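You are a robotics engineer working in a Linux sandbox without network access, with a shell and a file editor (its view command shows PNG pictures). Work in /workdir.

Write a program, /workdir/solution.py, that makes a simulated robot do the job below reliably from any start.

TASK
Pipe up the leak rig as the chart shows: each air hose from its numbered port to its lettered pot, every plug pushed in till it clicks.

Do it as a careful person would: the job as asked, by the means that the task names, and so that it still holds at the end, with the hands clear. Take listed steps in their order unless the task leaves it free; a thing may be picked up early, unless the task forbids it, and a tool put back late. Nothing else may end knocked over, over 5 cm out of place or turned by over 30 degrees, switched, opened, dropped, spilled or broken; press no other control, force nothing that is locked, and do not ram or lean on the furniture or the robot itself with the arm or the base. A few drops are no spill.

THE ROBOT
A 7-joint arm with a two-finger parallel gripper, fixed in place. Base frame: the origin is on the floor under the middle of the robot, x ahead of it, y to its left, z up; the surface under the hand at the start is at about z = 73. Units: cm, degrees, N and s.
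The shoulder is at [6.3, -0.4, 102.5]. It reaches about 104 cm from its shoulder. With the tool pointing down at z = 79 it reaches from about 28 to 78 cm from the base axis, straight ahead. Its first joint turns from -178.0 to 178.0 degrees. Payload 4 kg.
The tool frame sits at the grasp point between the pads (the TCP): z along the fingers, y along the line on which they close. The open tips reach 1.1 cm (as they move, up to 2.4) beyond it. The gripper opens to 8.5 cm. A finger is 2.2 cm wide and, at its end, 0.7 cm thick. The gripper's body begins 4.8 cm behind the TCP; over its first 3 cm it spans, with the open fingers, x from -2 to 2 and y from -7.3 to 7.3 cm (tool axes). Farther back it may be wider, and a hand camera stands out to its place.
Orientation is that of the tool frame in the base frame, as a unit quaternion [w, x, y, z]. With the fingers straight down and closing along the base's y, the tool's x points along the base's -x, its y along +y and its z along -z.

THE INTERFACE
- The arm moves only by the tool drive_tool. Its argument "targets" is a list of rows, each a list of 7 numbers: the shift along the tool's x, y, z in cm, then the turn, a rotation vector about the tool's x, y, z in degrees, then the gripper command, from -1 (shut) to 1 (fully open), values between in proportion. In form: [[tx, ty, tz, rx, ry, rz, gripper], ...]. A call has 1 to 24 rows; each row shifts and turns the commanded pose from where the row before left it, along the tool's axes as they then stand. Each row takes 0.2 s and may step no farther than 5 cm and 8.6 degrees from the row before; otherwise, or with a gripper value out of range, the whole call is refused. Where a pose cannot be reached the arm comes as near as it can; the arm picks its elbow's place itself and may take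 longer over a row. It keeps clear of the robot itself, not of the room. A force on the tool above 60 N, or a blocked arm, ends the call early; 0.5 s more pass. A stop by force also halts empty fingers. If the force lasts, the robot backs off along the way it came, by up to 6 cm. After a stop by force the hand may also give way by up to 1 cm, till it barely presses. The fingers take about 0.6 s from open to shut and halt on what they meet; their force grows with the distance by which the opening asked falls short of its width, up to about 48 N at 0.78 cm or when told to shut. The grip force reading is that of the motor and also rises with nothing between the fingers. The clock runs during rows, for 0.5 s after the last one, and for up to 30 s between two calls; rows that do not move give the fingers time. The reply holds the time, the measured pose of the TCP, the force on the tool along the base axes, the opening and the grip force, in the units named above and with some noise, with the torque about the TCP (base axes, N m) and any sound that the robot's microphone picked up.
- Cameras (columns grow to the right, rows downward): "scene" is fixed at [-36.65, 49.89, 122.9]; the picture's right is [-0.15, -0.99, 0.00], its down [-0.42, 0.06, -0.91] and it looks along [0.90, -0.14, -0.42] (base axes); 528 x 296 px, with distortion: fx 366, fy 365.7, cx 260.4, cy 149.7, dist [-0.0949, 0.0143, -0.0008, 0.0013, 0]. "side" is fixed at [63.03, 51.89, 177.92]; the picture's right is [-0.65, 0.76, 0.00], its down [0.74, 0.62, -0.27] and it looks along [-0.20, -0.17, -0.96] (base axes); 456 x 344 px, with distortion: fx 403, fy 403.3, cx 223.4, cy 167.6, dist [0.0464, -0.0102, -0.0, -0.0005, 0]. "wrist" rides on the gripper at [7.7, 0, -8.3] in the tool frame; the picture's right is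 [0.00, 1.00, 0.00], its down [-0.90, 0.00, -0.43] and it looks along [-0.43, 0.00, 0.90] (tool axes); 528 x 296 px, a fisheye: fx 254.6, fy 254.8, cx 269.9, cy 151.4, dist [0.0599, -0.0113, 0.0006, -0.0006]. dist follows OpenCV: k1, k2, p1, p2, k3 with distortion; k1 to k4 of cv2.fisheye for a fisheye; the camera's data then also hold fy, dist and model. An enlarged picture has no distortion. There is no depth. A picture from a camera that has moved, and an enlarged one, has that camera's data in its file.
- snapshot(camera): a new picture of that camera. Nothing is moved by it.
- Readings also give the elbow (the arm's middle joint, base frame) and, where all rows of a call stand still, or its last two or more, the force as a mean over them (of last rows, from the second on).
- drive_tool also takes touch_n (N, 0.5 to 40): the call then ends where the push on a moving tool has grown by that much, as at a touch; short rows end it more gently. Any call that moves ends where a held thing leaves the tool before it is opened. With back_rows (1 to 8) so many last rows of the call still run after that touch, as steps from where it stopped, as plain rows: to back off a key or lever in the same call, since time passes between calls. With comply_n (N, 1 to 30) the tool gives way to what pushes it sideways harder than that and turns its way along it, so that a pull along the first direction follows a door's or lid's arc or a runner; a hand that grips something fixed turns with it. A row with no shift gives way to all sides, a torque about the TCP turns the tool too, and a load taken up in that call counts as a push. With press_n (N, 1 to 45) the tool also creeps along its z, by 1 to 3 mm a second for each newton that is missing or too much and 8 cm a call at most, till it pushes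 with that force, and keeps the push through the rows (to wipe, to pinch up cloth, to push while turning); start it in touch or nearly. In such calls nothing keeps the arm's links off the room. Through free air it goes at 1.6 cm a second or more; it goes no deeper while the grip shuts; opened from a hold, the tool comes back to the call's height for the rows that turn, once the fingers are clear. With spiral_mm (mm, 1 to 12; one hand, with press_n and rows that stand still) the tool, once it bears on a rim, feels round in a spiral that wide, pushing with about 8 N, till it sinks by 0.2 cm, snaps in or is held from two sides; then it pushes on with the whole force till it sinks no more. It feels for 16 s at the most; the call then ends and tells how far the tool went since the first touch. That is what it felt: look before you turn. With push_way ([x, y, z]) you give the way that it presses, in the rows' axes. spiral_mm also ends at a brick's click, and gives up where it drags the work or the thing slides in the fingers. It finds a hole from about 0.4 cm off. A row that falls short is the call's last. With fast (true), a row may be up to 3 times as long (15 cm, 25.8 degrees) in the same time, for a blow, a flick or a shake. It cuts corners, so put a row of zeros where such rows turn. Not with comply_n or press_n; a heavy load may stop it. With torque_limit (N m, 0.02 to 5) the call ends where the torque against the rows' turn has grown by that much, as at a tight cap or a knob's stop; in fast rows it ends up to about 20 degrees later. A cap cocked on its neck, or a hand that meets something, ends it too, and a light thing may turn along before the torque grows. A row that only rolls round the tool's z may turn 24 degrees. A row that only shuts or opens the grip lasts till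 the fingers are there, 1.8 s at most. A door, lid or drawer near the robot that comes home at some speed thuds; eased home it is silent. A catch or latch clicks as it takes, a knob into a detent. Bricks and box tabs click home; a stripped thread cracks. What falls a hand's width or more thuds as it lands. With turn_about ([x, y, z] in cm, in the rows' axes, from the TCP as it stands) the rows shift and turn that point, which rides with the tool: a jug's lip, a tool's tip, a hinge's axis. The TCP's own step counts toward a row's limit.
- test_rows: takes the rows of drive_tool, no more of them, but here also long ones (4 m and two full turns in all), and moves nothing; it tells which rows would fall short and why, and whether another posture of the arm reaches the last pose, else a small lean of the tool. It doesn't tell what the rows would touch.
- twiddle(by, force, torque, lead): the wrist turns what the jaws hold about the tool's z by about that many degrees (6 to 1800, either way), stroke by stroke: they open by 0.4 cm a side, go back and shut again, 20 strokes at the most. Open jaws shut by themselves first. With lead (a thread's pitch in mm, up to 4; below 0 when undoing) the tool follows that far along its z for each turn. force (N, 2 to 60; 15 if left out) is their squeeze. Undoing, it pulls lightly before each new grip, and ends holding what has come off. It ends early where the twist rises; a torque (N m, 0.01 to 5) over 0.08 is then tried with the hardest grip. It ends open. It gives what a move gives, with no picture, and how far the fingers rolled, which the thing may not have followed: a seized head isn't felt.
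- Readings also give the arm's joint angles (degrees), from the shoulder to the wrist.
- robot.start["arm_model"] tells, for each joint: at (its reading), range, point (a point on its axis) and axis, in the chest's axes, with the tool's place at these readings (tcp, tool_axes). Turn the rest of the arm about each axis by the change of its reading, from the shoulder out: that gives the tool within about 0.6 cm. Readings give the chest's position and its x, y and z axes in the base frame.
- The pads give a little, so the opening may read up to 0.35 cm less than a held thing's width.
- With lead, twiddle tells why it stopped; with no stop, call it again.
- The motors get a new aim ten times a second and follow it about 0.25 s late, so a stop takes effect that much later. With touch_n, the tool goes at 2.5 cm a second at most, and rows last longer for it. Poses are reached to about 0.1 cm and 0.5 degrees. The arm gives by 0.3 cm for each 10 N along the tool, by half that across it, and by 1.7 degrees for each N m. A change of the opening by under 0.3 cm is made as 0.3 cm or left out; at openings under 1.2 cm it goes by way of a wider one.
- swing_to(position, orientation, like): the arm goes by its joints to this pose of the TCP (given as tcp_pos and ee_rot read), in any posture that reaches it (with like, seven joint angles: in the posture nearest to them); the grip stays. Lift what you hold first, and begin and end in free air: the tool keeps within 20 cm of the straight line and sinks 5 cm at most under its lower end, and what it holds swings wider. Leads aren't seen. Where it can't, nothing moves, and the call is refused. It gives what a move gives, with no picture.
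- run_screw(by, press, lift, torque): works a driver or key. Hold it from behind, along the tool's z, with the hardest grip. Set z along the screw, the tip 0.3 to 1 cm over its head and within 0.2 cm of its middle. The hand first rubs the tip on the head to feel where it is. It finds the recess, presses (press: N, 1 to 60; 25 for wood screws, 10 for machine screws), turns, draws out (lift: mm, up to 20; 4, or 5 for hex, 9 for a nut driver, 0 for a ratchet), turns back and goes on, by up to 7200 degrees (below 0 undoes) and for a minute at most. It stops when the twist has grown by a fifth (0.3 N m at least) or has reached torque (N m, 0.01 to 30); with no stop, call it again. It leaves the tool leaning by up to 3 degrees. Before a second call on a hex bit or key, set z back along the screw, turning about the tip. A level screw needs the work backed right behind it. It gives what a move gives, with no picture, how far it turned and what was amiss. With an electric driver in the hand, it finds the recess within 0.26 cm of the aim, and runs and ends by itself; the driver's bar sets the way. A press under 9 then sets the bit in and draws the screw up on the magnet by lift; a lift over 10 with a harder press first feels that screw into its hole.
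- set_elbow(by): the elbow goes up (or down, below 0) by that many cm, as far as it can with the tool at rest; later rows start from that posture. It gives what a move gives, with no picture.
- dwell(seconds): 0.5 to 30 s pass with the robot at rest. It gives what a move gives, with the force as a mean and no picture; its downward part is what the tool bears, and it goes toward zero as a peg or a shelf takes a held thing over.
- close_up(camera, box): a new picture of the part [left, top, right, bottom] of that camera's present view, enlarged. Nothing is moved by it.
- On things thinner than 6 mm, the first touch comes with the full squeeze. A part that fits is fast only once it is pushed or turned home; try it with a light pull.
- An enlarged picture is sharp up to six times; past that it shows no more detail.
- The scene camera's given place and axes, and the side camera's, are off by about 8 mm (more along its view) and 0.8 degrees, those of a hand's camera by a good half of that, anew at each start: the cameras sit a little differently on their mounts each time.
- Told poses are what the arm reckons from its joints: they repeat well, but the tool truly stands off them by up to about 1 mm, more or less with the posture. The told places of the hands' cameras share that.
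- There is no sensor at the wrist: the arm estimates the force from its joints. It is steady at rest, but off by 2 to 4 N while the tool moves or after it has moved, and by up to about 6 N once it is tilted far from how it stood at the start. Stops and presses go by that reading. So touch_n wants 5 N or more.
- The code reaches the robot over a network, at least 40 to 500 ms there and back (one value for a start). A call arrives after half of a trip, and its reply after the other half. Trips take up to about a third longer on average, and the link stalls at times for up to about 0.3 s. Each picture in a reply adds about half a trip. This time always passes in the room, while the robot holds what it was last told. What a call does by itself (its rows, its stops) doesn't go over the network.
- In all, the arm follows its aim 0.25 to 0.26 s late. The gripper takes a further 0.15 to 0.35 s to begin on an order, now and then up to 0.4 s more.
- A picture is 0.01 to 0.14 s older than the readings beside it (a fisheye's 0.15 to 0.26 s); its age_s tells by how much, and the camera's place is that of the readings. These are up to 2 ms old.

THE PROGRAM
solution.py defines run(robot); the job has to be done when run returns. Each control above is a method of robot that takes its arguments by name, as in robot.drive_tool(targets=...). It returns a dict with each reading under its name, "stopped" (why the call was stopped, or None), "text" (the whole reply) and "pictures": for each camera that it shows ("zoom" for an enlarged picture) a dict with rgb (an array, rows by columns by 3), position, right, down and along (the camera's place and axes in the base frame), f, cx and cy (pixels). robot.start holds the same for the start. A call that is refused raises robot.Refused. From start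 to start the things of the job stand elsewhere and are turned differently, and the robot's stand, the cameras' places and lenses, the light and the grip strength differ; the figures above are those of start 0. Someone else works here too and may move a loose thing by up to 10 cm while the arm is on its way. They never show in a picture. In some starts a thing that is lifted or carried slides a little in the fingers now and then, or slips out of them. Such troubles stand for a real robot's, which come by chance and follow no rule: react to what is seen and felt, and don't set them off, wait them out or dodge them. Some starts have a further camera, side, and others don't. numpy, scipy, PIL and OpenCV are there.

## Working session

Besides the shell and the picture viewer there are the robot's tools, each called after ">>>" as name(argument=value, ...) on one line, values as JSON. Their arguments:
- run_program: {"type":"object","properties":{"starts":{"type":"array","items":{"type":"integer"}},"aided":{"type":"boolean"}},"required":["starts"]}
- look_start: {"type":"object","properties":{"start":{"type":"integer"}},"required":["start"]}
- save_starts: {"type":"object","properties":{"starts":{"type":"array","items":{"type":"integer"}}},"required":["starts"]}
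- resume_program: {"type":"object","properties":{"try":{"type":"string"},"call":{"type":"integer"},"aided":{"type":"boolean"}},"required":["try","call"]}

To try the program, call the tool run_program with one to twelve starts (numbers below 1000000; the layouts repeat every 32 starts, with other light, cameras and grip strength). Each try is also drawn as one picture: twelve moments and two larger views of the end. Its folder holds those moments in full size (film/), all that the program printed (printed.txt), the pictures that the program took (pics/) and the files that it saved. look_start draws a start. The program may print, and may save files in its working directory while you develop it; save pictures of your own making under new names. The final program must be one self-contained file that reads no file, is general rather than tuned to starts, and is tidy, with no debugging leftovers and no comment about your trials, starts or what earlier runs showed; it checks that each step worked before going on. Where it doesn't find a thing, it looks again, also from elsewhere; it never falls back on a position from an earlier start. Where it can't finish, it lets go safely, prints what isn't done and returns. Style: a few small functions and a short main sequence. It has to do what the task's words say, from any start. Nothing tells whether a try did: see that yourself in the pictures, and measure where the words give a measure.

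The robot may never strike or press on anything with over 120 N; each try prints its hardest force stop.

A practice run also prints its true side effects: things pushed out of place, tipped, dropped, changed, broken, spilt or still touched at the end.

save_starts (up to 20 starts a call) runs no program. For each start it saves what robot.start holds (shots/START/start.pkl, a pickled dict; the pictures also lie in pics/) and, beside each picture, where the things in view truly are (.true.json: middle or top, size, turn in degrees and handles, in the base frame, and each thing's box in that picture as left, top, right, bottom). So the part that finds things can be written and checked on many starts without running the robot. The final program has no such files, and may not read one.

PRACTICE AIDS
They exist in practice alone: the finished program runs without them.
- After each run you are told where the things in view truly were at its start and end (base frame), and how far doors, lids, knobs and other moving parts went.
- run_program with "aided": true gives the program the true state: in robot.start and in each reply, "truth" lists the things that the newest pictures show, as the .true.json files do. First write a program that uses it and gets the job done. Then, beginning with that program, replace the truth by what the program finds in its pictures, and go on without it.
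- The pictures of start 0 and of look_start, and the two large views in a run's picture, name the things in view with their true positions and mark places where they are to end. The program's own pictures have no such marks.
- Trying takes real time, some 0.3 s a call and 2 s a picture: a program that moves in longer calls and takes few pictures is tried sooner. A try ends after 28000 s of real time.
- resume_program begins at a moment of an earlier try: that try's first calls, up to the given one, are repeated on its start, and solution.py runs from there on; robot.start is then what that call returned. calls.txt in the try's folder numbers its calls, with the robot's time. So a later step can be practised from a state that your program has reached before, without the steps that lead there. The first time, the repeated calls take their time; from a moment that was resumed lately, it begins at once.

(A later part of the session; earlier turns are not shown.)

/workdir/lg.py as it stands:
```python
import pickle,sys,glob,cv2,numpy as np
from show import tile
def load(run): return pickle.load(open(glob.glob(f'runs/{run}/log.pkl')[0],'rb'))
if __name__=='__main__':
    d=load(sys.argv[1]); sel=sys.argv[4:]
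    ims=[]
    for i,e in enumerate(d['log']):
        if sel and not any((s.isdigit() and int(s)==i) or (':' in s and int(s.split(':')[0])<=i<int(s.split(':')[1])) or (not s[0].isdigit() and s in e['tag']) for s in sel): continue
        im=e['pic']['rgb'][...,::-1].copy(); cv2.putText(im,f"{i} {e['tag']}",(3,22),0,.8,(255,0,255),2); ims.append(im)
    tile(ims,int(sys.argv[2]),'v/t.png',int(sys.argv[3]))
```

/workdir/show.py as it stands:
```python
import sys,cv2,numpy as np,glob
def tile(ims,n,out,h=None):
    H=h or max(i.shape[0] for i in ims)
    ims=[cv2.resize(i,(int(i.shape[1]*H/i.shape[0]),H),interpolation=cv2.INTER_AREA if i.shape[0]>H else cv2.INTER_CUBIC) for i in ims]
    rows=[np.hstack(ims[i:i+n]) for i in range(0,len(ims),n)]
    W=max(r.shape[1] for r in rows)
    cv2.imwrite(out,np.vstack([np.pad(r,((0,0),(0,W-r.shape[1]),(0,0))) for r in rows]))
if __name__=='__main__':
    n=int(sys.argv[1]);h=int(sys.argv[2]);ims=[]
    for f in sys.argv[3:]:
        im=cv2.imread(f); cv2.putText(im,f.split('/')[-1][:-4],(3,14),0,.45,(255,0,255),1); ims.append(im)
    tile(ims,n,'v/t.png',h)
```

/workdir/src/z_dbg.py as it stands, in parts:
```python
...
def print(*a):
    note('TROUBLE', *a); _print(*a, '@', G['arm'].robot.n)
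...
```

```bash
cd /workdir && cat src/d_plan.py src/e_act.py
```

```text
# ---------------------------------------------------------------- planning

def hold_at(slant, depth=0.6, proud=True):
    """A plug at a slant to the fingers, its axis that deep inside their corner.

    It is held by its middle, or with the barrel's front proud of the fingers so that it can be pushed home."""
    sine, cosine = np.sin(np.radians(slant)), np.cos(np.radians(slant))
    axis, back = np.array([sine, 0, cosine]), np.array([cosine, 0, -sine])
    along = (FINGER_CORNERS @ axis).max() + 0.4 - FRONT if proud else 1.4 * cosine - (FRONT + BACK) / 2
    return Hold(axis * along + back * ((FINGER_CORNERS @ back).min() + depth + 0.1), axis)


def pivoted(hold, angle, about=0.0):
    """The hold with the plug turned between the pads, about a point of its axis."""
    axis = turn([0, angle, 0]) @ hold.axis
    return Hold(hold.centre + about * (hold.axis - axis), axis)


def tip_of(hold):
    return hold.centre + TIP * hold.axis


def lead(hold):
    """How far the plug's tip is ahead of the fingers."""
    return ((tip_of(hold) - FINGER_CORNERS) @ hold.axis).min()


def tool_holding(hold, axis, side):
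    """The tool's axes when the held plug points along the axis and the hand leans to that side of it."""
    return frame(axis, side) @ frame(hold.axis, -UP).T


def way_up(tool):
    """As near to straight up as the fingers can go without brushing what is between them."""
    return unit(across(UP, tool[..., 1]))


def hand_room(bench, tcp, tool, opening):
    """For hand poses: the room from solid things, and a cost for coming near them with the hand's body."""
    spheres = hand_spheres(opening)
    gaps = bench.distance(placed(spheres, tcp, tool)) - spheres[:, 3]
    return gaps.min(axis=-1), 2 * np.clip(1.2 - gaps[..., spheres[:, 2] < -3].min(axis=-1), 0, None)


def hand_brushing(bench, tcp, tool, opening, soft):
    spheres = hand_spheres(opening)
    return bench.brushing(placed(spheres, tcp, tool), spheres[:, 3] + 0.3, soft)


def best_insertion(arm, bench, hold, socket, far_end, whim):
    """The side to which the hand leans over a socket and the posture a little above it; or None."""
    leans, hose_way = heading(np.arange(0, 360, 10)), unit((far_end - bench.socket(socket)) * [1, 1, 0])
    tool = tool_holding(hold, -UP, leans)
    tcp = bench.socket(socket) + UP * max(FRONT, TIP - lead(hold)) - tool @ hold.centre
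    room, tight = hand_room(bench, tcp + 0.3 * UP, tool, 2.6)
    brushed = hand_brushing(bench, tcp + np.outer([0, 2, 5], UP)[:, None], tool, 2.6, bench.soft()).mean(axis=0)
    costs = tight + 1.2 * brushed + 2 * np.clip(leans @ hose_way + 0.3, 0, None) ** 2 + 0.5 * leans @ whim
    best = arm.best_posture(tcp + 4 * UP, tool, np.where(room > 0, costs, np.inf), margin=None)
    return Insertion(leans[best[0]], *best[1:]) if best and lead(hold) > 0.8 else None


def inserting_holds(arm, bench, socket, far_end, whim):
    """The slanted holds with which a plug can be put into the socket, and their costs."""
    insertions = {slant: best_insertion(arm, bench, hold_at(slant), socket, far_end, whim)
                  for slant in (20, 28, 35, 42, 50, 58, 66)}
    costs = {slant: insertion.cost for slant, insertion in insertions.items() if insertion}
    return [(hold_at(slant, depth), cost - min(costs.values()) + abs(slant - 38) / 15 + 1 - depth)
            for slant, cost in costs.items() for depth in (0.6, 1.0)]


def moving_holds():
    """The holds with which a plug can be carried, with the camera on either side, and their costs."""
    return [(Hold(*(np.array(hold_at(slant, depth, proud=False)) * [side, side, 1])), abs(slant - 90) / 40 + 1 - depth)
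            for slant, depth, side in product((60, 75, 90, 105, 120, 135), (0.3, 0.6), (1, -1))]


def grasps_of(bench, plug, hold, opening):
    """The ways to come to a plug for this hold: directions out, tool axes, TCPs and costs."""
    rolls = np.array([0, 7, -7, 14, -14, *range(22, 345, 15)])
    sides = turn(np.outer(rolls, plug.axis)) @ unit(across(UP + 0.01 * bench.axes[:, 0], plug.axis))
    tool = tool_holding(hold, plug.axis, sides)
    tcp = plug.centre - tool @ hold.centre
    good = (tool[:, 2, 2] < -0.3) & (np.abs(tool[:, 2, 1]) < 0.75) & (hand_room(bench, tcp, tool, opening)[0] > 0.04)
    outs = np.vstack([way_up(tool[good]), sides[good], -tool[good, :, 2]])
    tool, tcp = np.tile(tool[good], (3, 1, 1)), np.tile(tcp[good], (3, 1))
    path = tcp + np.array([0, 0.7, 2, 4, 6])[:, None, None] * outs
    room, tight = hand_room(bench, path, tool, opening)
    own, others = bench.hoses.get(plug.colour, np.empty((0, 3))), bench.soft(without=plug.colour)
    own = own[(norm(across(own - plug.centre, plug.axis)) > 1.25) | (np.abs((own - plug.centre) @ plug.axis + 0.5) > 3.2)]
    brushed = sum(weight * hand_brushing(bench, path, tool, opening, soft) for weight, soft in ((5, own), (2, others)))
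    pinched = bench.brushing(placed(hand_spheres(1.3)[:15], tcp, tool), np.full(15, 0.5), np.vstack([own, others]))
    costs = brushed.mean(axis=0) + tight[0] + 2 * (pinched + np.abs(tool[:, 2, 1])) + 1 - outs[:, 2]
    return zip(*(values[room.min(axis=0) > 0.04] for values in (outs, tool, tcp, costs)))


def best_grasp(arm, bench, plugs, holds, whim):
    """The best way to take one of the plugs with one of the holds, or None."""
    options = []
    for plug, (hold, hold_cost), opening in product(plugs, holds, (3.4, 2.6, 2.0)):
        extra = hold_cost + (3.4 - opening) ** 2 / 2 + 2 * (1 - plug.quality)
        options += [(plug, hold, opening, out, tool, tcp, cost + extra + tool[:, 2] @ whim)
                    for out, tool, tcp, cost in grasps_of(bench, plug, hold, opening)
                    if arm.chain.stretch(np.array([tcp, tcp + 3 * out]), tool).max() < 0.985]
    options = sorted(options, key=lambda option: option[-1])[:400]
    best = options and arm.best_posture(*(np.array([option[i] for option in options]) for i in (5, 4, 6)), margin=None)
    return Grasp(*options[best[0]][:5], *best[1:]) if best else None


def crowding(bench, points, colour):
    """A cost for laying a hose along these points: near other hoses, solid things or the table's edge."""
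    soft = bench.soft(without=colour)
    hoses = cKDTree(soft).query(points)[0] if len(soft) else np.inf
    return (np.clip(5 - hoses, 0, None) + np.clip(6 - bench.distance(points, table=False), 0, None)
            + 2 * np.clip(2 - bench.inland(points), 0, None)).mean(axis=-1)


def awkward_to_take(arm, bench, spots, axes, hold=hold_at(42)):
    """A cost for holding plugs that lie at these spots."""
    tool = tool_holding(hold, axes, UP)
    tcp = spots - tool @ hold.centre
    room = hand_room(bench, tcp + 0.3 * UP, tool, 3.4)[0]
    return 36 * np.clip(np.abs(arm.chain.stretch(tcp, tool) - 0.65) - 0.16, 0, None) + 6 * (room < 0.2)


def trailing_spot(arm, bench, colour, socket, whim):
    """Where the far plug of a hose in this socket is to lie, and which way it points there."""
    axes, anchor = heading(np.arange(0, 360, 7.5)), bench.socket(socket)
    foot = np.append(anchor[:2], bench.origin[2] + BARREL_RADIUS)
    corridor = foot + axes[:, None] * np.array([17, 20, 22, 24, 27])[:, None]
    overhead = anchor + axes[:, None] * np.array([4, 7, 10, 13])[:, None] + np.outer([6, 6, 4, 1], UP)
    costs = (crowding(bench, corridor, colour) + awkward_to_take(arm, bench, foot + 22 * axes, axes) + axes @ whim
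             + 0.3 * bench.brushing(overhead, np.full(4, 3.0), bench.soft(without=colour)))
    return foot + 22 * axes[costs.argmin()], axes[costs.argmin()]


def staging_spots(arm, bench, colour, hold, whim):
    """Places and directions for laying a loose hose out within easy reach, best first, with their costs."""
    choice = grid(np.arange(-45, 46, 3), np.arange(-6, 25, 3), np.arange(0, 360, 20))
    spots, axes = bench.world(np.insert(choice[:, :2], 2, BARREL_RADIUS, axis=1)), heading(choice[:, 2])
    free = (bench.inland(spots) > 0) & (bench.distance(spots, table=False) > 4)
    spots, axes = spots[free], axes[free]
    corridor = spots[:, None] + axes[:, None] * np.array([2, 0, 0, -2, -5, -9, -13, -17])[:, None]
    costs = (crowding(bench, corridor, colour) + awkward_to_take(arm, bench, spots, axes)
             + norm(spots - arm.tcp) / 60 + 0.3 * axes @ whim)
    order = np.argsort(costs + np.clip(awkward_to_take(arm, bench, spots, axes, hold) - 3, 0, None))[:60]
    return spots[order], axes[order], costs[order]


def hose_order(routes):
    """Hoses that keep to the middle come first; each starts at its outer end, so that the other trails clear."""
    def outward(name):
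        return abs(SOCKETS[name][0]), name.isalpha()
    ends = {colour: sorted(pair, key=outward, reverse=True) for colour, pair in routes.items()}
    return sorted(ends.items(), key=lambda item: (outward(item[1][0])[0], outward(routes[item[0]][1])[0]))


# ---------------------------------------------------------------- handling

def look_at_plug(arm, plug):
    """A plug near the fingers as the camera shows it now; only a plain sight may change its tilt."""
    view = arm.picture_at(plug.centre, 4.0)

    def fit(shift, angle, nod):
        start = plug._replace(centre=plug.centre + shift * plug.axis, axis=turn(angle * arm.tool[:, 1]) @ plug.axis)
        return fit_plug([view], start, 1.0, (0.3, 0.12, 0.06), nod)
    seen = fit(0, 0, 0.7)
    if seen.quality < 0.95:
        seen = fit(0, 0, 3.0)
    if seen.quality < 0.7:
        other = max((fit(*start, 1.0) for start in ((1.2, 0), (-1.2, 0), (0, 25), (0, -25))), key=lambda p: p.quality)
        seen = other if other.quality > seen.quality + 0.25 else seen
    note("  look", (seen.centre - plug.centre) @ arm.tool, (seen.axis - plug.axis) @ arm.tool, seen.quality.round(2), true_offset(seen))
    return seen


def close_in(arm, bench, grasp, plug, by_way_of):
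    """Bring the open fingers round the plug, from that far out."""
    tool = tool_holding(grasp.hold, plug.axis, -grasp.tool[:, 2])
    tcp = plug.centre - tool @ grasp.hold.centre
    tcp = tcp + UP * np.clip(0.02 - hand_room(bench, tcp, tool, grasp.opening)[0], 0, 0.3)
    if by_way_of:
        arm.line(tcp + by_way_of * grasp.out, tool, grasp.opening, still=2, touch_n=12)
    arm.line(tcp, tool, touch_n=9)
    note("  short", (arm.tcp - tcp) @ tool, arm.force)
    if norm(arm.tcp - tcp) > 0.6:
        raise Trouble("the fingers met something before they were round the plug")


def pick(arm, bench, grasp):
    """Take the plug, following it by eye as the hand comes near, and lift it a little."""
    tcp, out = grasp.plug.centre - grasp.tool @ grasp.hold.centre, grasp.out
    places = tcp + 4 * out + np.outer([7, 0], unit(out + UP))
    far, near = arm.chain.refine(np.tile(grasp.q, (2, 1)), places, grasp.tool, pull=0.02, steps=12)[0]
    arm.grip(3.6)
    arm.travel(far)
    arm.swing(near)
    plug = look_at_plug(arm, grasp.plug)
    if plug.quality < 0.25 or norm(plug.centre - grasp.plug.centre) > 1.2:
        raise Trouble("the plug is no longer where it was seen")
    close_in(arm, bench, grasp, plug, 2.5)
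    for _ in range(2):
        seen = look_at_plug(arm, plug)
        if seen.quality < 0.4 or norm((seen.centre - plug.centre) @ arm.tool * [1, 0.4, 1]) < 0.3:
            break
        plug = seen
        close_in(arm, bench, grasp, plug, 0)
    arm.grip(0)
    if abs(arm.width - 2 * BARREL_RADIUS) > 0.25:
        raise Trouble(f"the fingers closed to {arm.width} cm, which is not the plug alone")
    hold = hold_of(arm, plug)
    bench.hoses.pop(plug.colour, None)
    arm.line(arm.chain.within_reach(arm.tcp + 4 * way_up(arm.tool), arm.tool), arm.tool)
    arm.trail = [arm.q]
    return look_at_hold(arm, plug.colour, hold)


def hold_of(arm, plug):
    """A gripped plug's pose in the tool frame; the pads keep it midway between them."""
    return Hold((plug.centre - arm.tcp) @ arm.tool * [1, 0, 1], unit(plug.axis @ arm.tool * [1, 0, 1]))


def look_at_hold(arm, colour, hold):
    """The plug's pose in the fingers now; the less plainly it shows, the more the last one counts."""
    seen = look_at_plug(arm, Plug(colour, arm.tcp + arm.tool @ hold.centre, arm.tool @ hold.axis, 0))
    if arm.width < BARREL_RADIUS:
        raise Trouble("the plug slipped out of the fingers")
    centre, axis = hold + ramp(seen.quality, 0.1, 0.7) * (np.array(hold_of(arm, seen)) - hold)
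    return Hold(centre, unit(axis))


def hang_and_trail(arm, bench, hold, landing, target, goal):
    """Lift a loose hose clear, land its far plug, and draw it out from there to the target."""
    start = arm.tcp + arm.tool @ hold.centre
    crossing = bench.seated and bench.local(start)[0] * bench.local(landing)[0] < 0
    level = bench.origin[2] + (41 if crossing else 29)
    inward = 5 * unit((bench.origin - start) * [1, 1, 0])
    places = [start + 9 * UP, [*(start + inward)[:2], level], [*(start + landing)[:2] / 2, level],
              [*landing[:2], level], landing + 22 * UP, (landing + target) / 2 + 13 * UP, target]
    arm.carry(hold, np.array(places), (0, 0.25, 0.65, 1, 1, 1, 1), goal)


def arch_over(arm, hold, anchor, target, goal):
    """Take the plug of a hose that is fast at the anchor over to the target, within the hose's reach."""
    start = arm.tcp + arm.tool @ hold.centre
    places = [anchor + (end - anchor) * [share, share, 0] + rise * UP
              for end, share, rise in ((start, 0.8, 7), (start, 0.45, 16), (target, 0.45, 18), (target, 0.9, 11))]
    arm.carry(hold, np.array([*places, target]), (0.1, 0.45, 0.85, 1, 1), goal)


def let_go(arm, opening=3.0):
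    """Take the load off, open the fingers, and draw the hand back and up."""
    arm.trail = []
    arm.line(arm.tcp, arm.tool)
    arm.grip(max(opening, arm.opening))
    for back, up in ((3, 1.5), (2, 8)):
        if not arm.line(arm.chain.within_reach(arm.tcp - back * arm.tool[:, 2] + up * UP, arm.tool), touch_n=12):
            arm.line(arm.chain.within_reach(arm.tcp - 6 * arm.tool[:, 2], arm.tool), touch_n=12)


def put_back(arm):
    """After a step that failed: take a plug that is still held back the way it came, set it down and let go."""
    if arm.trail and arm.width > BARREL_RADIUS:
        arm.line(arm.tcp + 2 * UP, arm.tool, touch_n=20)
        with suppress(Trouble):
            for posture in reversed(arm.trail):
                arm.swing(posture)
        arm.line(arm.tcp - UP * max(0, arm.room(arm.q[None])[0]), touch_n=8)
    let_go(arm)


def lay_down(arm, bench, colour, hold, anchor, whim):
    """Lay the held plug on the table where it can be taken at a slant."""
    if anchor:
        spot, axis = trailing_spot(arm, bench, colour, anchor, whim)
        axes = heading(bearing(axis) + np.arange(-60, 61, 15))
        spots, costs = np.tile(spot, (len(axes), 1)), 4 * (1 - axes @ axis) - axes @ whim
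    else:
        spots, axes, costs = staging_spots(arm, bench, colour, hold, whim)
    tool = tool_holding(hold, axes, UP)
    tcp = spots - tool @ hold.centre
    room = hand_room(bench, tcp + 1.5 * UP, tool, 2.6)[0]
    best = arm.best_posture(tcp + 4 * UP, tool, np.where(room > 0, 3 * costs, np.inf), margin=None)
    if best is None:
        raise Trouble("there is no place to lay the plug down")
    i, goal, _ = best
    note("  lay at", bench.local(spots[i]), axes[i] @ bench.axes, costs[i], goal)
    if anchor:
        arch_over(arm, hold, bench.socket(anchor), spots[i] + 4 * UP, goal)
    else:
        hang_and_trail(arm, bench, hold, spots[i] - 17 * axes[i], spots[i] + 4 * UP, goal)
    arm.line(tcp[i] + UP * max(0, 1.6 - room[i]), tool[i], touch_n=8)
    bench.last_seen[colour] = spots[i]
    let_go(arm, 2.6)


def push(arm, hold, mouth, lean, at_rest, limit):
    """Push straight down, giving way sideways, up to a click or that force; return how deep the nose is."""
    tool = tool_holding(hold, -UP, lean)
    for _ in range(25):
        force, depth = arm.force - at_rest, (mouth - arm.tcp - arm.tool @ tip_of(hold))[2]
        note("   ", depth.round(2), force.round(1), arm.heard, arm.width)
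        if "snap" in arm.heard or force[2] > limit or depth > 1.8:
            break
        step = 0.04 * force * [1, 1, 0] - UP * (0.2 if force[2] < 12 else 0.3)
        if not arm.line(arm.aim[0] + step, arm.aim[1] @ turn(turn_between(arm.tool, tool)), still=2):
            break
    return depth


def feel_for_hole(arm, bench, hold, mouth, lean):
    """Try the nose on the socket, allowing for the plug to have turned; return its hold and the force at rest."""
    for aside, angle in product((0, 0.25, -0.25), (0, 6, -6, 12, -12)):
        guess = pivoted(hold, angle)
        tool = tool_holding(guess, -UP, lean)
        touching = mouth - tool @ tip_of(guess) + aside * tool[:, 1]
        if hand_room(bench, touching - 0.5 * UP, tool, 1.5)[0] < 0 or arm.width < BARREL_RADIUS:
            continue
        arm.line(touching + 0.6 * UP, tool, touch_n=15)
        arm.line(arm.aim[0] - 0.45 * UP, still=3)
        at_rest = arm.force
        touch, depth = (push(arm, guess, mouth, lean, at_rest, limit) for limit in (2.5, 12))
        if depth > min(touch + 0.09, 0.55):
            return guess, at_rest
        arm.line(arm.tcp + 0.6 * UP, tool)
    raise Trouble("the plug did not find the hole")


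def rock(arm, bench, hold, mouth, lean, at_rest):
    """If the nose jams in the hole, tilt the hand about it till it goes on; return the hold that this shows."""
    for angle in (0, 5, -5, 10, -10, 0):
        guess = pivoted(hold, angle, about=TIP)
        tool = tool_holding(guess, -UP, lean)
        if hand_room(bench, mouth - tool @ tip_of(guess) - 0.5 * UP, tool, 1.5)[0] > 0:
            note("   rock", angle)
            arm.line(arm.aim[0] + (arm.aim[1] - tool) @ tip_of(guess), tool, still=2)
            if push(arm, guess, mouth, lean, at_rest, 18) > 0.58:
                break
    return guess


def push_on_shoulder(arm, hold, mouth, lean):
    """Push a plug that stands in its socket home from behind, with the fingertips either side of its tail."""
    axis = max(hold.axis, hold_at(50).axis, key=lambda axis: axis[2])
    behind = Hold(np.array([0.9, 0, 2.2]) - BACK * axis, axis)
    tool = tool_holding(behind, -UP, lean)
    arm.trail = []
    arm.line(arm.tcp, arm.tool)
    arm.grip(2.6)
    arm.line(mouth + (FRONT + 1.1) * UP - tool @ behind.centre, tool, touch_n=12)
    arm.grip(1.0)
    arm.line(arm.aim[0] - 0.2 * UP, still=3)
    push(arm, behind, mouth, lean, arm.force, 52)


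def seat(arm, bench, colour, hold, socket, lean):
    """Feel the plug's nose into the socket and push it in till it clicks."""
    hold, mouth, arm.heard = look_at_hold(arm, colour, hold), bench.socket(socket), ""
    if lead(hold) < 0.7:
        raise Trouble("the plug has slid too far back in the fingers")
    hold, at_rest = feel_for_hole(arm, bench, hold, mouth, lean)
    hold = rock(arm, bench, hold, mouth, lean, at_rest)
    depth = push(arm, hold, mouth, lean, at_rest, 43)
    if "snap" not in arm.heard and depth > 0.65:
        push_on_shoulder(arm, hold, mouth, lean)
    if "snap" not in arm.heard:
        bench.last_seen[colour] = bench.last_seen[colour] if arm.trail else mouth
        raise Trouble("the plug did not click")
    bench.seated[socket] = colour
    let_go(arm)


def plug_in(arm, bench, colour, socket, anchor, whim):
    """One go at putting a loose plug of this hose into the socket; it may only bring the plug within reach."""
    plugs = find_plugs(arm, bench, colour, anchor)
    far_end = bench.socket(anchor) if anchor else trailing_spot(arm, bench, colour, socket, whim)[0]
    grasp = best_grasp(arm, bench, plugs, inserting_holds(arm, bench, socket, far_end, whim), whim)
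    note(colour, socket, [(bench.local(p.centre), p.axis @ bench.axes, p.quality.round(2)) for p in plugs], show(grasp))
    fetch = best_grasp(arm, bench, plugs, moving_holds(), whim) if not grasp or grasp.cost > 11 else None
    if fetch and (not grasp or fetch.cost + 9 < grasp.cost):
        note("  fetch", show(fetch))
        return lay_down(arm, bench, colour, pick(arm, bench, fetch), anchor, whim)
    if not grasp:
        raise Trouble(f"the {colour} plug can't be reached")
    hold = pick(arm, bench, grasp)
    insertion = best_insertion(arm, bench, hold, socket, far_end, whim)
    if not insertion:
        return lay_down(arm, bench, colour, hold, anchor, whim)
    note("  lean", insertion.lean @ bench.axes, "far end", bench.local(far_end), insertion.q.round(), insertion.cost.round(1))
    target = bench.socket(socket) + UP * (FRONT + 4)
    if anchor:
        arch_over(arm, hold, far_end, target, insertion.q)
    else:
        hang_and_trail(arm, bench, hold, far_end, target, insertion.q)
        bench.last_seen[colour] = far_end
    return seat(arm, bench, colour, hold, socket, insertion.lean)


def connect(arm, bench, colour, sockets, goes):
    """Plug in both ends of a hose; the more goes fail, the more a changing whim sways the choices."""
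    for socket, other in (sockets, sockets[::-1]):
        for go in goes:
            if socket in bench.seated:
                break
            whim = heading(137.0 * go) * np.clip(go - 1, 0, 3)
            try:
                plug_in(arm, bench, colour, socket, other if other in bench.seated else None, whim)
            except (Trouble, arm.robot.Refused) as trouble:
                print(f"{colour} hose, socket {socket}: {trouble}")
                put_back(arm)
    inspect_rig(arm, bench)


def look_round(arm, bench):
    """Find the rig, the chart and the hoses, and return the chart's routes."""
    find_rig(arm, bench)
    find_chart(arm, bench)
    measure_rig(arm, bench)
    routes = read_chart(arm, bench)
    survey(arm, bench)
    return routes


def run(robot):
    bench = Bench(table=73.0)
    arm = Arm(robot, bench)
    try:
        hoses = hose_order(look_round(arm, bench))
        for goes, (colour, sockets) in product((range(8), range(8, 12), range(12, 15)), hoses):
            if not all(socket in bench.seated for socket in sockets):
                connect(arm, bench, colour, sockets, goes)
    except (Trouble, robot.Refused) as trouble:
        print(f"stopped: {trouble}")
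        put_back(arm)
    missing = [socket for socket in SOCKETS if socket not in bench.seated]
    print(f"not done: no plug is home in {', '.join(missing)}" if missing else "all ten plugs are home")
```

```bash
cd /workdir && cat src/z_dbg.py; cat d.sh build.sh mkres.py tplan.py; cat dev.py | head -80; ls; ls runs 2>/dev/null | tail -20
```

```text
# ---- development only
import pickle, time, sys, os, copy, traceback, base64, zlib
np.set_printoptions(precision=2, suppress=True, linewidth=200, legacy='1.25')
LOG, G, T0, STATES, RESUME, SHOTS = [], {}, time.time(), [], None, True
_print = print
def note(*a):
    with open('dbg.txt', 'a') as f: _print(*a, file=f)
def print(*a):
    note('TROUBLE', *a); _print(*a, '@', G['arm'].robot.n)
def show(g): return g and (round(float(np.degrees(np.arctan2(*g.hold.axis[::2])))), g.opening, round(float(g.tool[2, 1]), 2), (g.out @ g.tool)[::2].round(1), round(float(g.out[2]), 1), round(float(g.cost), 1), g.q.round())
def true_offset(p):
    T = [t for t in G.get('truth') or [] if t.get('name') == 'hose plug']
    t = T and min(T, key=lambda t: norm(t['centre'] - p.centre))
    return T and f"true {(t['centre'] - p.centre) @ G['arm'].tool} tilt {t.get('tilt')} vs {np.degrees(np.arccos(abs(p.axis[2]))):.0f}"
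class Spy:
    def __init__(s, robot): s.r, s.start, s.Refused, s.n = robot, robot.start, robot.Refused, 0
    def __getattr__(s, k):
        def call(**kw):
            try: r = getattr(s.r, k)(**kw)
            except s.Refused as e: note('   !! refused', k, str(e)[:150]); raise
            s.n += 1
            if r.get('stopped'): note('   !!', k, r['stopped'], '@', s.n)
            if 'out of reach' in r.get('text', ''): note('   !! out of reach', r['joint angles'])
            if r.get('heard'): note('   heard', r['heard'], '@', s.n)
            if k == 'close_up' and kw['camera'] == 'wrist':
                a = G['arm']; f = sys._getframe(1); G['truth'] = r.get('truth')
                while f.f_code.co_name in ('picture', 'picture_at', 'look', 'look_at_plug', 'views_of'): f = f.f_back
                LOG.append(dict(tag=f"{f.f_code.co_name}@{s.n}", pic=r['pictures']['zoom'], tcp=a.tcp, tool=a.tool, width=a.width, truth=r.get('truth'), q=a.q, seated=dict(a.bench.seated)))
            return r
        return call
def shot(tag, half=30):
    a = G['arm']; p = a.robot.start.get('pictures', {}).get('scene')
    if p is None or not SHOTS: return
    X = a.tcp * .5 + a.bench.world([0, 6, 6]) * .5; c = (X - p['position']) @ np.array([p['right'], p['down'], p['along']]).T
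    u = c[:2] / c[2] * p['f'] + [p['cx'], p['cy']]; h = half * p['f'] / c[2]; H, W = p['rgb'].shape[:2]
    try: r = a.robot.close_up(camera='scene', box=[float(x) for x in (max(0, u[0] - h), max(0, u[1] - h * .6), min(W - 1, u[0] + h), min(H - 1, u[1] + h * .6))])
    except a.robot.Refused: return
    LOG.append(dict(tag=f"S-{tag}@{a.robot.n}", pic=r['pictures']['zoom'], truth=r.get('truth')))
def save():
    a = G['arm']; b = a.bench
    pickle.dump(dict(log=LOG, origin=b.origin, axes=b.axes, chart=b.chart, err=a.camera_error, states=STATES, routes=G.get('routes'), start=a.robot.start), open('log.pkl', 'wb'))
def wrap(name, after=True):
    f = globals()[name]
    def g(*a, **k):
        if name == 'plug_in':
            A = G['arm']; note(f'== state {len(STATES)} call {A.robot.n} t={A.reply["time"]:.0f} real={time.time() - T0:.0f}')
            STATES.append(dict(call=A.robot.n, bench=copy.deepcopy(vars(A.bench)), err=A.camera_error, args=a[2:], opening=A.opening))
        try: return f(*a, **k)
        finally:
            if after: shot(name)
    globals()[name] = g
for _n in ('hang_and_trail', 'arch_over', 'let_go'): wrap(_n)
wrap('plug_in', False)
_init, _look_round, _run = Arm.__init__, look_round, run
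def _i(s, *a): _init(s, *a); G['arm'] = s
Arm.__init__ = _i
def look_round(arm, bench):
    if RESUME:
        vars(bench).update(RESUME['bench']); arm.camera_error = RESUME['err']; G['routes'] = RESUME['routes']
    else: G['routes'] = _look_round(arm, bench)
    return G['routes']
def run(robot):
    spy = Spy(robot)
    if RESUME:
        pics = {k: dict(v, rgb=np.zeros(v['rgb'], np.uint8)) for k, v in RESUME['start']['pictures'].items()}
        spy.start = {**RESUME['start'], **robot.start, 'pictures': pics}; spy.n = RESUME['call']
    try: _run(spy)
    except KeyError as e:
        if 'experiment' not in str(e): traceback.print_exc(file=sys.stdout)
    except Exception: traceback.print_exc(file=sys.stdout)
    finally:
        save(); _print('seated', ''.join(G['arm'].bench.seated), 'goes', len(STATES), 'real', round(time.time() - T0))
for r in "$@"; do grep -v -e '^    -\?[0-9]' -e 'rock 0' -e 'carry shift \[0. 0. 0.' runs/$r/dbg.txt | sed 's/array(//g; s/\])/]/g; s/  */ /g; s/\[ /[/g' | cut -c1-230; done
cd /workdir; cat src/a_base.py src/b_arm.py src/c_see.py src/d_plan.py src/e_act.py > full.py
grep -v '^ *note(' full.py > lib.py; cat full.py src/z_dbg.py $@ > solution.py; python3 -c "import solution, lib"
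# python3 mkres.py RUN STATE  -> src/t_res.py ; prints the call to resume from
import sys,pickle,base64,zlib,numpy as np
from lg import load
d=load(sys.argv[1]); s=dict(d['states'][int(sys.argv[2])]); st={k:v for k,v in d['start'].items() if k!='truth'}
st['pictures']={k:dict(v,rgb=v['rgb'].shape) for k,v in st['pictures'].items()}
s.update(start=st,routes=d['routes'])
open('src/t_res.py','w').write('RESUME = pickle.loads(zlib.decompress(base64.b64decode(%r)))\n'%base64.b64encode(zlib.compress(pickle.dumps(s))))
print('call',s['call'],s['args'])
from dev import *
import lib
def show(g): return g and (round(float(np.degrees(np.arctan2(*g.hold.axis[::2])))), g.opening, round(float(g.tool[2, 1]), 2), (g.out @ g.tool)[::2].round(1), round(float(g.out[2]), 1), round(float(g.cost), 1), g.q.round())
d=load(sys.argv[1])
for st in map(int,sys.argv[2:]):
    arm,b=state_of(d,st); col,s,anchor=d['states'][st]['args'][:3]; L,V=scan_views(d,st); arm.q=L[-1]['q']
    spot=b.last_seen[col]; t=time.time()
    P=read_scene(V,b,spot,18,[col]); t1=time.time(); w=np.zeros(3)
    far=b.socket(anchor) if anchor else trailing_spot(arm,b,col,s,w)[0]
    H=inserting_holds(arm,b,s,far,w); g=best_grasp(arm,b,P,H,w); t2=time.time()
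    print(st,col,s,[(b.local(p.centre),p.axis@b.axes) for p in P],[(round(np.degrees(np.arctan2(*h.axis[::2]))),round(c,1)) for h,c in H[::2]])
    print('    ',show(g),'| fetch',show(best_grasp(arm,b,P,moving_holds(),w)),round(t1-t,1),round(t2-t1,1))
from lib import *
from lg import load
from show import tile
import glob,sys,time
np.set_printoptions(precision=2,suppress=True,linewidth=170)
def bench_of(d):
    b=Bench(73.); b.origin,b.axes,b.chart,b.found=d['origin'],d['axes'],d['chart'],True; return b
def view_of(d,e): return View(e['pic'],e['tcp'],e['tool'],e['width']).corrected(d['err'])
def draw(v,plugs,b=None):
    im=np.ascontiguousarray(v.rgb[...,::-1].astype(np.uint8))
    if b is not None:
        for x,y in v.project(b.soft()).astype(int):
            if 0<=x<im.shape[1] and 0<=y<im.shape[0]: im[y,x]=(255,0,255)
    Y,X=np.mgrid[:im.shape[0],:im.shape[1]]; R=v.ray(np.stack([X,Y],-1).reshape(-1,2).astype(float))
    for p in plugs:
        for m,c in zip(silhouette(v.position,R,p.centre,p.axis,.01),((255,255,0),(255,255,255))):
            cv2.drawContours(im,cv2.findContours((m>.5).reshape(X.shape).astype(np.uint8),cv2.RETR_LIST,cv2.CHAIN_APPROX_NONE)[0],-1,c,1)
    cv2.drawContours(im,cv2.findContours(1-v.clear,cv2.RETR_LIST,cv2.CHAIN_APPROX_NONE)[0],-1,(0,255,0),1)
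    return im
class Fake:
    Refused=KeyError
    def __init__(s,d): s.start=d['start']
def state_of(d,i):
    s=d['states'][i]; b=Bench(73.); vars(b).update(s['bench']); arm=Arm(Fake(d),b); arm.camera_error=s['err']; return arm,b
def scan_views(d,i):
    c=d['states'][i]['call']; L=[e for e in d['log'] if e['tag'].startswith('scan') and int(e['tag'].split('@')[1])>c][:3]
    return L,[view_of(d,e) for e in L]
def cloud(b,path='v/c.png',plugs=()):
    S=11; im=np.full((S*(45+28),S*110,3),235,np.uint8); col=dict(red=(0,0,220),yellow=(0,190,220),green=(0,160,0),blue=(220,60,0),black=(0,0,0))
    top=lambda p:(int((p[0]+55)*S),int((33-p[1])*S)); side=lambda p:(int((p[0]+55)*S),int((72-p[2])*S))
    for n,s in SOCKETS.items(): cv2.circle(im,top(s),8,(120,120,120),1); cv2.circle(im,side(s),5,(120,120,120),1)
    if b.chart is not None:
        a,c=[b.local(b.chart[0]+k*21*b.chart[1][:,0]) for k in(-1,1)]; cv2.line(im,top(a),top(c),(120,120,0),2)
    for c,P in b.hoses.items():
        for p in b.local(P): cv2.circle(im,top(p),1,col[c],-1); cv2.circle(im,side(p),1,col[c],-1)
    for p in plugs: cv2.line(im,top(b.local(p.centre-2.3*p.axis)),top(b.local(p.centre+2.3*p.axis)),(255,0,255),1)
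    cv2.imwrite(path,im)
ax.py
build.sh
cal1.py
chk_cal.py
chk_col.py
chk_plan.py
chk_plug.py
close.pkl
d.sh
dev.py
e1.py
e2.py
e3.py
e4.py
e5.py
e6.py
e7.py
ed.py
feas.py
full.py
g1.py
g2.py
geo.py
k1.py
kin.py
lg.py
lib.py
lib0.py
lib1.py
m2.py
mkres.py
mont.py
old
pics
pushes.py
runs
shape.py
shape2.py
shots
show.py
solution.py
src
start0
t1.py
t2.py
t3.py
tplan.py
v
v1.py
016_start53
016_start90
017_start0
018_start0
018_start5
019_start0
020_start0
021_start0
022_start0
023_start0
024_start0
025_start0
026_start1
026_start10
026_start14
026_start2
026_start21
026_start3
026_start5
026_start9
```

```bash
cd /workdir && sh d.sh 026_start2 | grep -v -e '^ look' -e '^ home' | head -90 | cut -c1-200; python3 - <<'E'
from dev import *
d=load('026_start2'); print(d['start']['chest position'],d['start']['chest axes']); print(d['origin'],d['axes'][:,0],d['chart']); print(d['start']['arm_model']['range'])
E
```

```text
rig [38.24 34.02 73.11 -44.84 -0.36 0.36 0.71 0.19 0.04 -0.12] 55 0.00759598688774395 0.03666867176145558
 !! refused swing_to it found no way there; nothing moved
 !! refused swing_to it found no way there; nothing moved
 !! refused swing_to it found no way there; nothing moved
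 !! refused swing_to it found no way there; nothing moved
 !! refused swing_to it found no way there; nothing moved
 !! refused swing_to it found no way there; nothing moved
 !! refused swing_to it found no way there; nothing moved
 !! refused swing_to it found no way there; nothing moved
 !! refused swing_to it found no way there; nothing moved
 !! refused swing_to it found no way there; nothing moved
 !! refused swing_to it found no way there; nothing moved
 !! refused swing_to it found no way there; nothing moved
== state 0 call 72 t=153 real=125
yellow D [([29.69, -3.08, 0.79], [-0.99, 0.13, 0. ], 1.0), ([30.24, 1.26, 0.79], [-0.99, 0.13, 0. ], 1.0)] (42, 3.4, -0.0, [0.7, -0.7], 1.0, 2.5, [-8., 75., 0., 48., -32., 94., 144.])
 short [-0.03 -0.06 0.01] [-1.8 1. 0.5]
 lean [-0.97 0.26 0. ] far end [25.02 1.95 0.75] [59. 65. 0. 45. 35. 92. 55.] 1.2
TROUBLE yellow hose, socket D: no clear way to carry the plug
== state 1 call 109 t=223 real=182
yellow D [([30.23, 1.27, 0.75], [-0.99, 0.17, 0. ], 1.0), ([29.75, -2.96, 0.74], [-0.99, 0.14, 0. ], 1.0)] (42, 3.4, -0.0, [0.7, -0.7], 1.0, 1.8, [-13., 76., -15., 48., -19., 91., 137.])
 short [-0. 0.01 0.05] [-0.6 0.7 2.5]
 lean [-0.97 0.26 0. ] far end [25.02 1.95 0.75] [59. 65. 0. 45. 35. 93. 55.] 1.3
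TROUBLE yellow hose, socket D: no clear way to carry the plug
== state 2 call 142 t=274 real=233
yellow D [([29.69, -2.79, 0.77], [-0.99, 0.16, 0. ], 1.0), ([30.25, 1.27, 0.76], [-0.99, 0.17, 0. ], 1.0)] (42, 3.4, -0.0, [0.7, -0.7], 1.0, 1.1, [-13., 76., -15., 49., -19., 90., 137.])
 short [0. -0.02 0.03] [-1.4 0. 3.2]
 lean [-0.97 0.26 0. ] far end [25.02 1.95 0.75] [59. 65. 0. 45. 35. 92. 55.] 0.8
TROUBLE yellow hose, socket D: no clear way to carry the plug
== state 3 call 177 t=327 real=284
yellow D [([29.62, -2.69, 0.74], [-0.99, 0.17, -0. ], 1.0), ([30.2 , 1.27, 0.74], [-0.99, 0.17, 0. ], 1.0)] (42, 3.4, -0.0, [0.7, -0.7], 1.0, 2.4, [-13., 75., -15., 50., -20., 89., 137.])
 short [0.01 0.03 0.03] [-1.3 -0.5 2.5]
 lean [-0.71 -0.71 0. ] far end [25.02 1.95 0.75] [44. 43. -22. 103. 84. 49. 55.] 0.9
 heard snap @ 234
== state 4 call 239 t=416 real=393
yellow 2 [([23.75, 12.49, 1.23], [0.82, -0.48, -0.32], 1.0)] (42, 3.4, -0.22, [0.5, -0.9], 1.0, 6.4, [40., 64., 0., 62., 35., 64., -141.])
 !! drive_tool stopped in row 1: the force on the tool changed by as much as was asked; the commanded pose now lies on the row's line, as far along as the tool got @ 261
 short [1.41 -0.11 -2.07] [-1.6 -1.5 4.2]
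TROUBLE yellow hose, socket 2: the fingers met something before they were round the plug
 !! drive_tool stopped in row 1: the force on the tool changed by as much as was asked; the commanded pose now lies on the row's line, as far along as the tool got @ 264
== state 5 call 267 t=470 real=431
yellow 2 [([23.78, 12.49, 1.23], [0.81, -0.5 , -0.3 ], 1.0)] (42, 3.4, -0.11, [0.5, -0.9], 1.0, 3.9, [39., 68., 0., 52., 31., 73., -132.])
 !! drive_tool stopped in row 2: the force on the tool changed by as much as was asked; the commanded pose now lies on the row's line, as far along as the tool got @ 286
 short [1.45 -0.19 -1.89] [-1.7 2.3 1. ]
TROUBLE yellow hose, socket 2: the fingers met something before they were round the plug
== state 6 call 291 t=513 real=463
yellow 2 [([23.78, 12.5 , 1.19], [0.81, -0.5 , -0.31], 1.0)] (42, 3.4, -0.11, [0.5, -0.9], 1.0, 4.5, [39., 68., 0., 52., 31., 73., -132.])
 !! drive_tool stopped in row 2: the force on the tool changed by as much as was asked; the commanded pose now lies on the row's line, as far along as the tool got @ 310
 short [1.47 -0.25 -1.91] [-1.1 1.6 2.2]
TROUBLE yellow hose, socket 2: the fingers met something before they were round the plug
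== state 7 call 315 t=557 real=496
yellow 2 [([23.79, 12.5 , 1.22], [0.81, -0.5 , -0.31], 1.0)] (35, 3.4, -0.11, [0.6, -0.8], 1.0, 3.5, [41., 72., 0., 45., 35., 80., -133.])
 !! drive_tool stopped in row 2: the force on the tool changed by as much as was asked; the commanded pose now lies on the row's line, as far along as the tool got @ 334
 short [1.68 -0.23 -1.8 ] [-0.6 1.8 1.9]
TROUBLE yellow hose, socket 2: the fingers met something before they were round the plug
== state 8 call 339 t=601 real=530
yellow 2 [([23.77, 12.51, 1.21], [0.81, -0.5 , -0.3 ], 1.0)] (35, 3.4, -0.11, [0.6, -0.8], 1.0, 4.0, [41., 73., 0., 44., 35., 81., -133.])
 !! drive_tool stopped in row 2: the force on the tool changed by as much as was asked; the commanded pose now lies on the row's line, as far along as the tool got @ 358
 short [1.7 -0.21 -1.86] [-1. 2. 0.5]
TROUBLE yellow hose, socket 2: the fingers met something before they were round the plug
== state 9 call 363 t=645 real=564
yellow 2 [([23.77, 12.53, 1.22], [0.81, -0.5 , -0.3 ], 1.0)] (42, 3.4, -0.11, [0.5, -0.9], 1.0, 5.2, [39., 68., 0., 51., 31., 73., -132.])
 !! drive_tool stopped in row 2: the force on the tool changed by as much as was asked; the commanded pose now lies on the row's line, as far along as the tool got @ 382
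 short [1.45 -0.15 -1.88] [-0.3 1.5 1.7]
TROUBLE yellow hose, socket 2: the fingers met something before they were round the plug
== state 10 call 387 t=689 real=596
yellow 2 [([23.8 , 12.52, 1.18], [0.81, -0.5 , -0.3 ], 1.0)] (42, 3.4, -0.11, [0.5, -0.9], 1.0, 3.1, [39., 68., 0., 51., 31., 73., -132.])
 !! drive_tool stopped in row 2: the force on the tool changed by as much as was asked; the commanded pose now lies on the row's line, as far along as the tool got @ 406
 short [1.48 -0.17 -1.89] [0.4 2.6 1.9]
TROUBLE yellow hose, socket 2: the fingers met something before they were round the plug
== state 11 call 411 t=733 real=630
yellow 2 [([23.78, 12.51, 1.22], [0.81, -0.5 , -0.3 ], 1.0)] (42, 3.4, -0.11, [0.5, -0.9], 1.0, 5.5, [39., 68., 0., 51., 31., 73., -132.])
 !! drive_tool stopped in row 2: the force on the tool changed by as much as was asked; the commanded pose now lies on the row's line, as far along as the tool got @ 430
 short [1.15 -0.08 -1.66] [1.1 0. 1.5]
TROUBLE yellow hose, socket 2: the fingers met something before they were round the plug
== state 12 call 447 t=797 real=680
black 5 [([-14.73, 19.48, 0.7 ], [0.99, -0.15, 0.01], 0.96)] None
 fetch (75, 2.6, -0.12, [0.3, -1. ], 1.0, 2.3, [67., 70., -0., 42., 18., 71., -127.])
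 short [-0.03 0.06 0.06] [-1.1 0.8 2.5]
 lay at [39. -3. 0.75] [1. 0.08 0. ] 0.9843263806897887 [10.68 45.31 -0.03 89.42 18.91 37.36 -64.99]
== state 13 call 493 t=866 real=766
black 5 [([37.64, -3. , 0.72], [0.5 , 0.87, -0.01], 0.9)] (42, 3.4, -0.01, [0.7, -0.7], 1.0, 2.3, [-3., 53., 0., 128., 18., -48., -0.])
 short [-0.06 0.03 0.02] [-2.1 1.5 4.2]
 lean [-0.91 -0.42 0. ] far end [34. -0.06 0.75] [44. 42. -23. 118. 83. 59. 29.] 1.3
 heard snap @ 550
== state 14 call 555 t=959 real=874
black C [([30.92, -0.61, 0.64], [0.87, 0.5 , -0. ], 0.97)] (42, 3.4, -0.0, [0.7, -0.7], 1.0, 2.5, [31., 53., 0., 125., -47., -46., 2.])
 short [-0.04 -0.03 0.01] [-2.6 1.4 2. ]
 lean [-0.91 -0.42 0. ] far end [12. 0. 4.05] [69. 49. 0. 84. 53. 59. 58.] 1.4
 heard snap @ 608
== state 15 call 625 t=1067 real=974
[0.01, -0.01, 102.47] [[1.0, 0.0, 0.0], [0.0, 1.0, 0.0], [0.0, 0.0, 1.0]]
[38.24 34.02 73.11] [ 0.71 -0.71  0.  ] (array([49.1 , 58.71, 73.11]), array([[ 0.67,  0.37, -0.64],
       [-0.74,  0.33, -0.58],
       [ 0.  ,  0.87,  0.5 ]]))
[[-175.0, 175.0], [-126.0, 126.0], [-175.0, 175.0], [2.0, 145.0], [-175.0, 175.0], [-117.0, 117.0], [-175.0, 175.0]]
```

```bash
cd /workdir && cat lg.py; python3 - <<'E'
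from lg import load
d=load('026_start2')
print([(i,e['tag']) for i,e in enumerate(d['log']) if 235<int(e['tag'].split('@')[1])<300])
E
sed -n 255,290p runs/026_start2/calls.txt | cut -c1-260; ls runs/026_start2 runs/026_start2/film
```

```text
import pickle,sys,glob,cv2,numpy as np
from show import tile
def load(run): return pickle.load(open(glob.glob(f'runs/{run}/log.pkl')[0],'rb'))
if __name__=='__main__':
    d=load(sys.argv[1]); sel=sys.argv[4:]
    ims=[]
    for i,e in enumerate(d['log']):
        if sel and not any((s.isdigit() and int(s)==i) or (':' in s and int(s.split(':')[0])<=i<int(s.split(':')[1])) or (not s[0].isdigit() and s in e['tag']) for s in sel): continue
        im=e['pic']['rgb'][...,::-1].copy(); cv2.putText(im,f"{i} {e['tag']}",(3,22),0,.8,(255,0,255),2); ims.append(im)
    tile(ims,int(sys.argv[2]),'v/t.png',int(sys.argv[3]))
[(48, 'S-let_go@239'), (49, 'scan@244'), (50, 'scan@248'), (51, 'scan@251'), (52, 'pick@259'), (53, 'S-let_go@267'), (54, 'scan@271'), (55, 'scan@275'), (56, 'scan@278'), (57, 'pick@284'), (58, 'S-let_go@291'), (59, 'scan@295'), (60, 'scan@299')]
255 450.5 s swing_to
256 453.6 s swing_to
257 454.8 s swing_to
258 456.1 s dwell
259 456.1 s close_up
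260 457.9 s drive_tool
261 459.1 s drive_tool
262 459.8 s drive_tool
263 461.1 s drive_tool
264 462.2 s drive_tool
265 465.2 s drive_tool
266 469.7 s drive_tool
267 469.8 s close_up
268 471.9 s drive_tool
269 474.3 s swing_to
270 475.6 s dwell
271 475.8 s close_up
272 479.4 s swing_to
273 482.8 s swing_to
274 484.1 s dwell
275 484.2 s close_up
276 487.2 s swing_to
277 488.5 s dwell
278 488.6 s close_up
279 492.3 s drive_tool
280 495.6 s swing_to
281 498.9 s swing_to
282 500.0 s swing_to
283 501.3 s dwell
284 501.4 s close_up
285 503.1 s drive_tool
286 504.3 s drive_tool
287 505.1 s drive_tool
288 506.3 s drive_tool
289 508.7 s drive_tool
290 513.2 s drive_tool
runs/026_start2:
calls.txt
dbg.txt
film
film.png
log.pkl
pics
printed.txt
solution.py

runs/026_start2/film:
00_0s.png
01_171s.png
02_647s.png
03_1222s.png
04_2285s.png
05_3119s.png
06_4715s.png
07_6419s.png
08_8305s.png
09_9689s.png
10_11306s.png
11_13015s.png
```

```bash
cd /workdir && python3 lg.py 026_start2 3 480 49:55; sh d.sh 026_start2 | sed -n '/state 5 /,/state 6 /p' | cut -c1-220
```

```text
== state 5 call 267 t=470 real=431
yellow 2 [([23.78, 12.49, 1.23], [0.81, -0.5 , -0.3 ], 1.0)] (42, 3.4, -0.11, [0.5, -0.9], 1.0, 3.9, [39., 68., 0., 52., 31., 73., -132.])
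 look [0.01 0.04 -0.05] [-0.02 -0. 0.02] 1.0 true [0.01 0.01 0.23] tilt 73 vs 71
 !! drive_tool stopped in row 2: the force on the tool changed by as much as was asked; the commanded pose now lies on the row's line, as far along as the tool got @ 286
 short [1.45 -0.19 -1.89] [-1.7 2.3 1. ]
TROUBLE yellow hose, socket 2: the fingers met something before they were round the plug
== state 6 call 291 t=513 real=463
```

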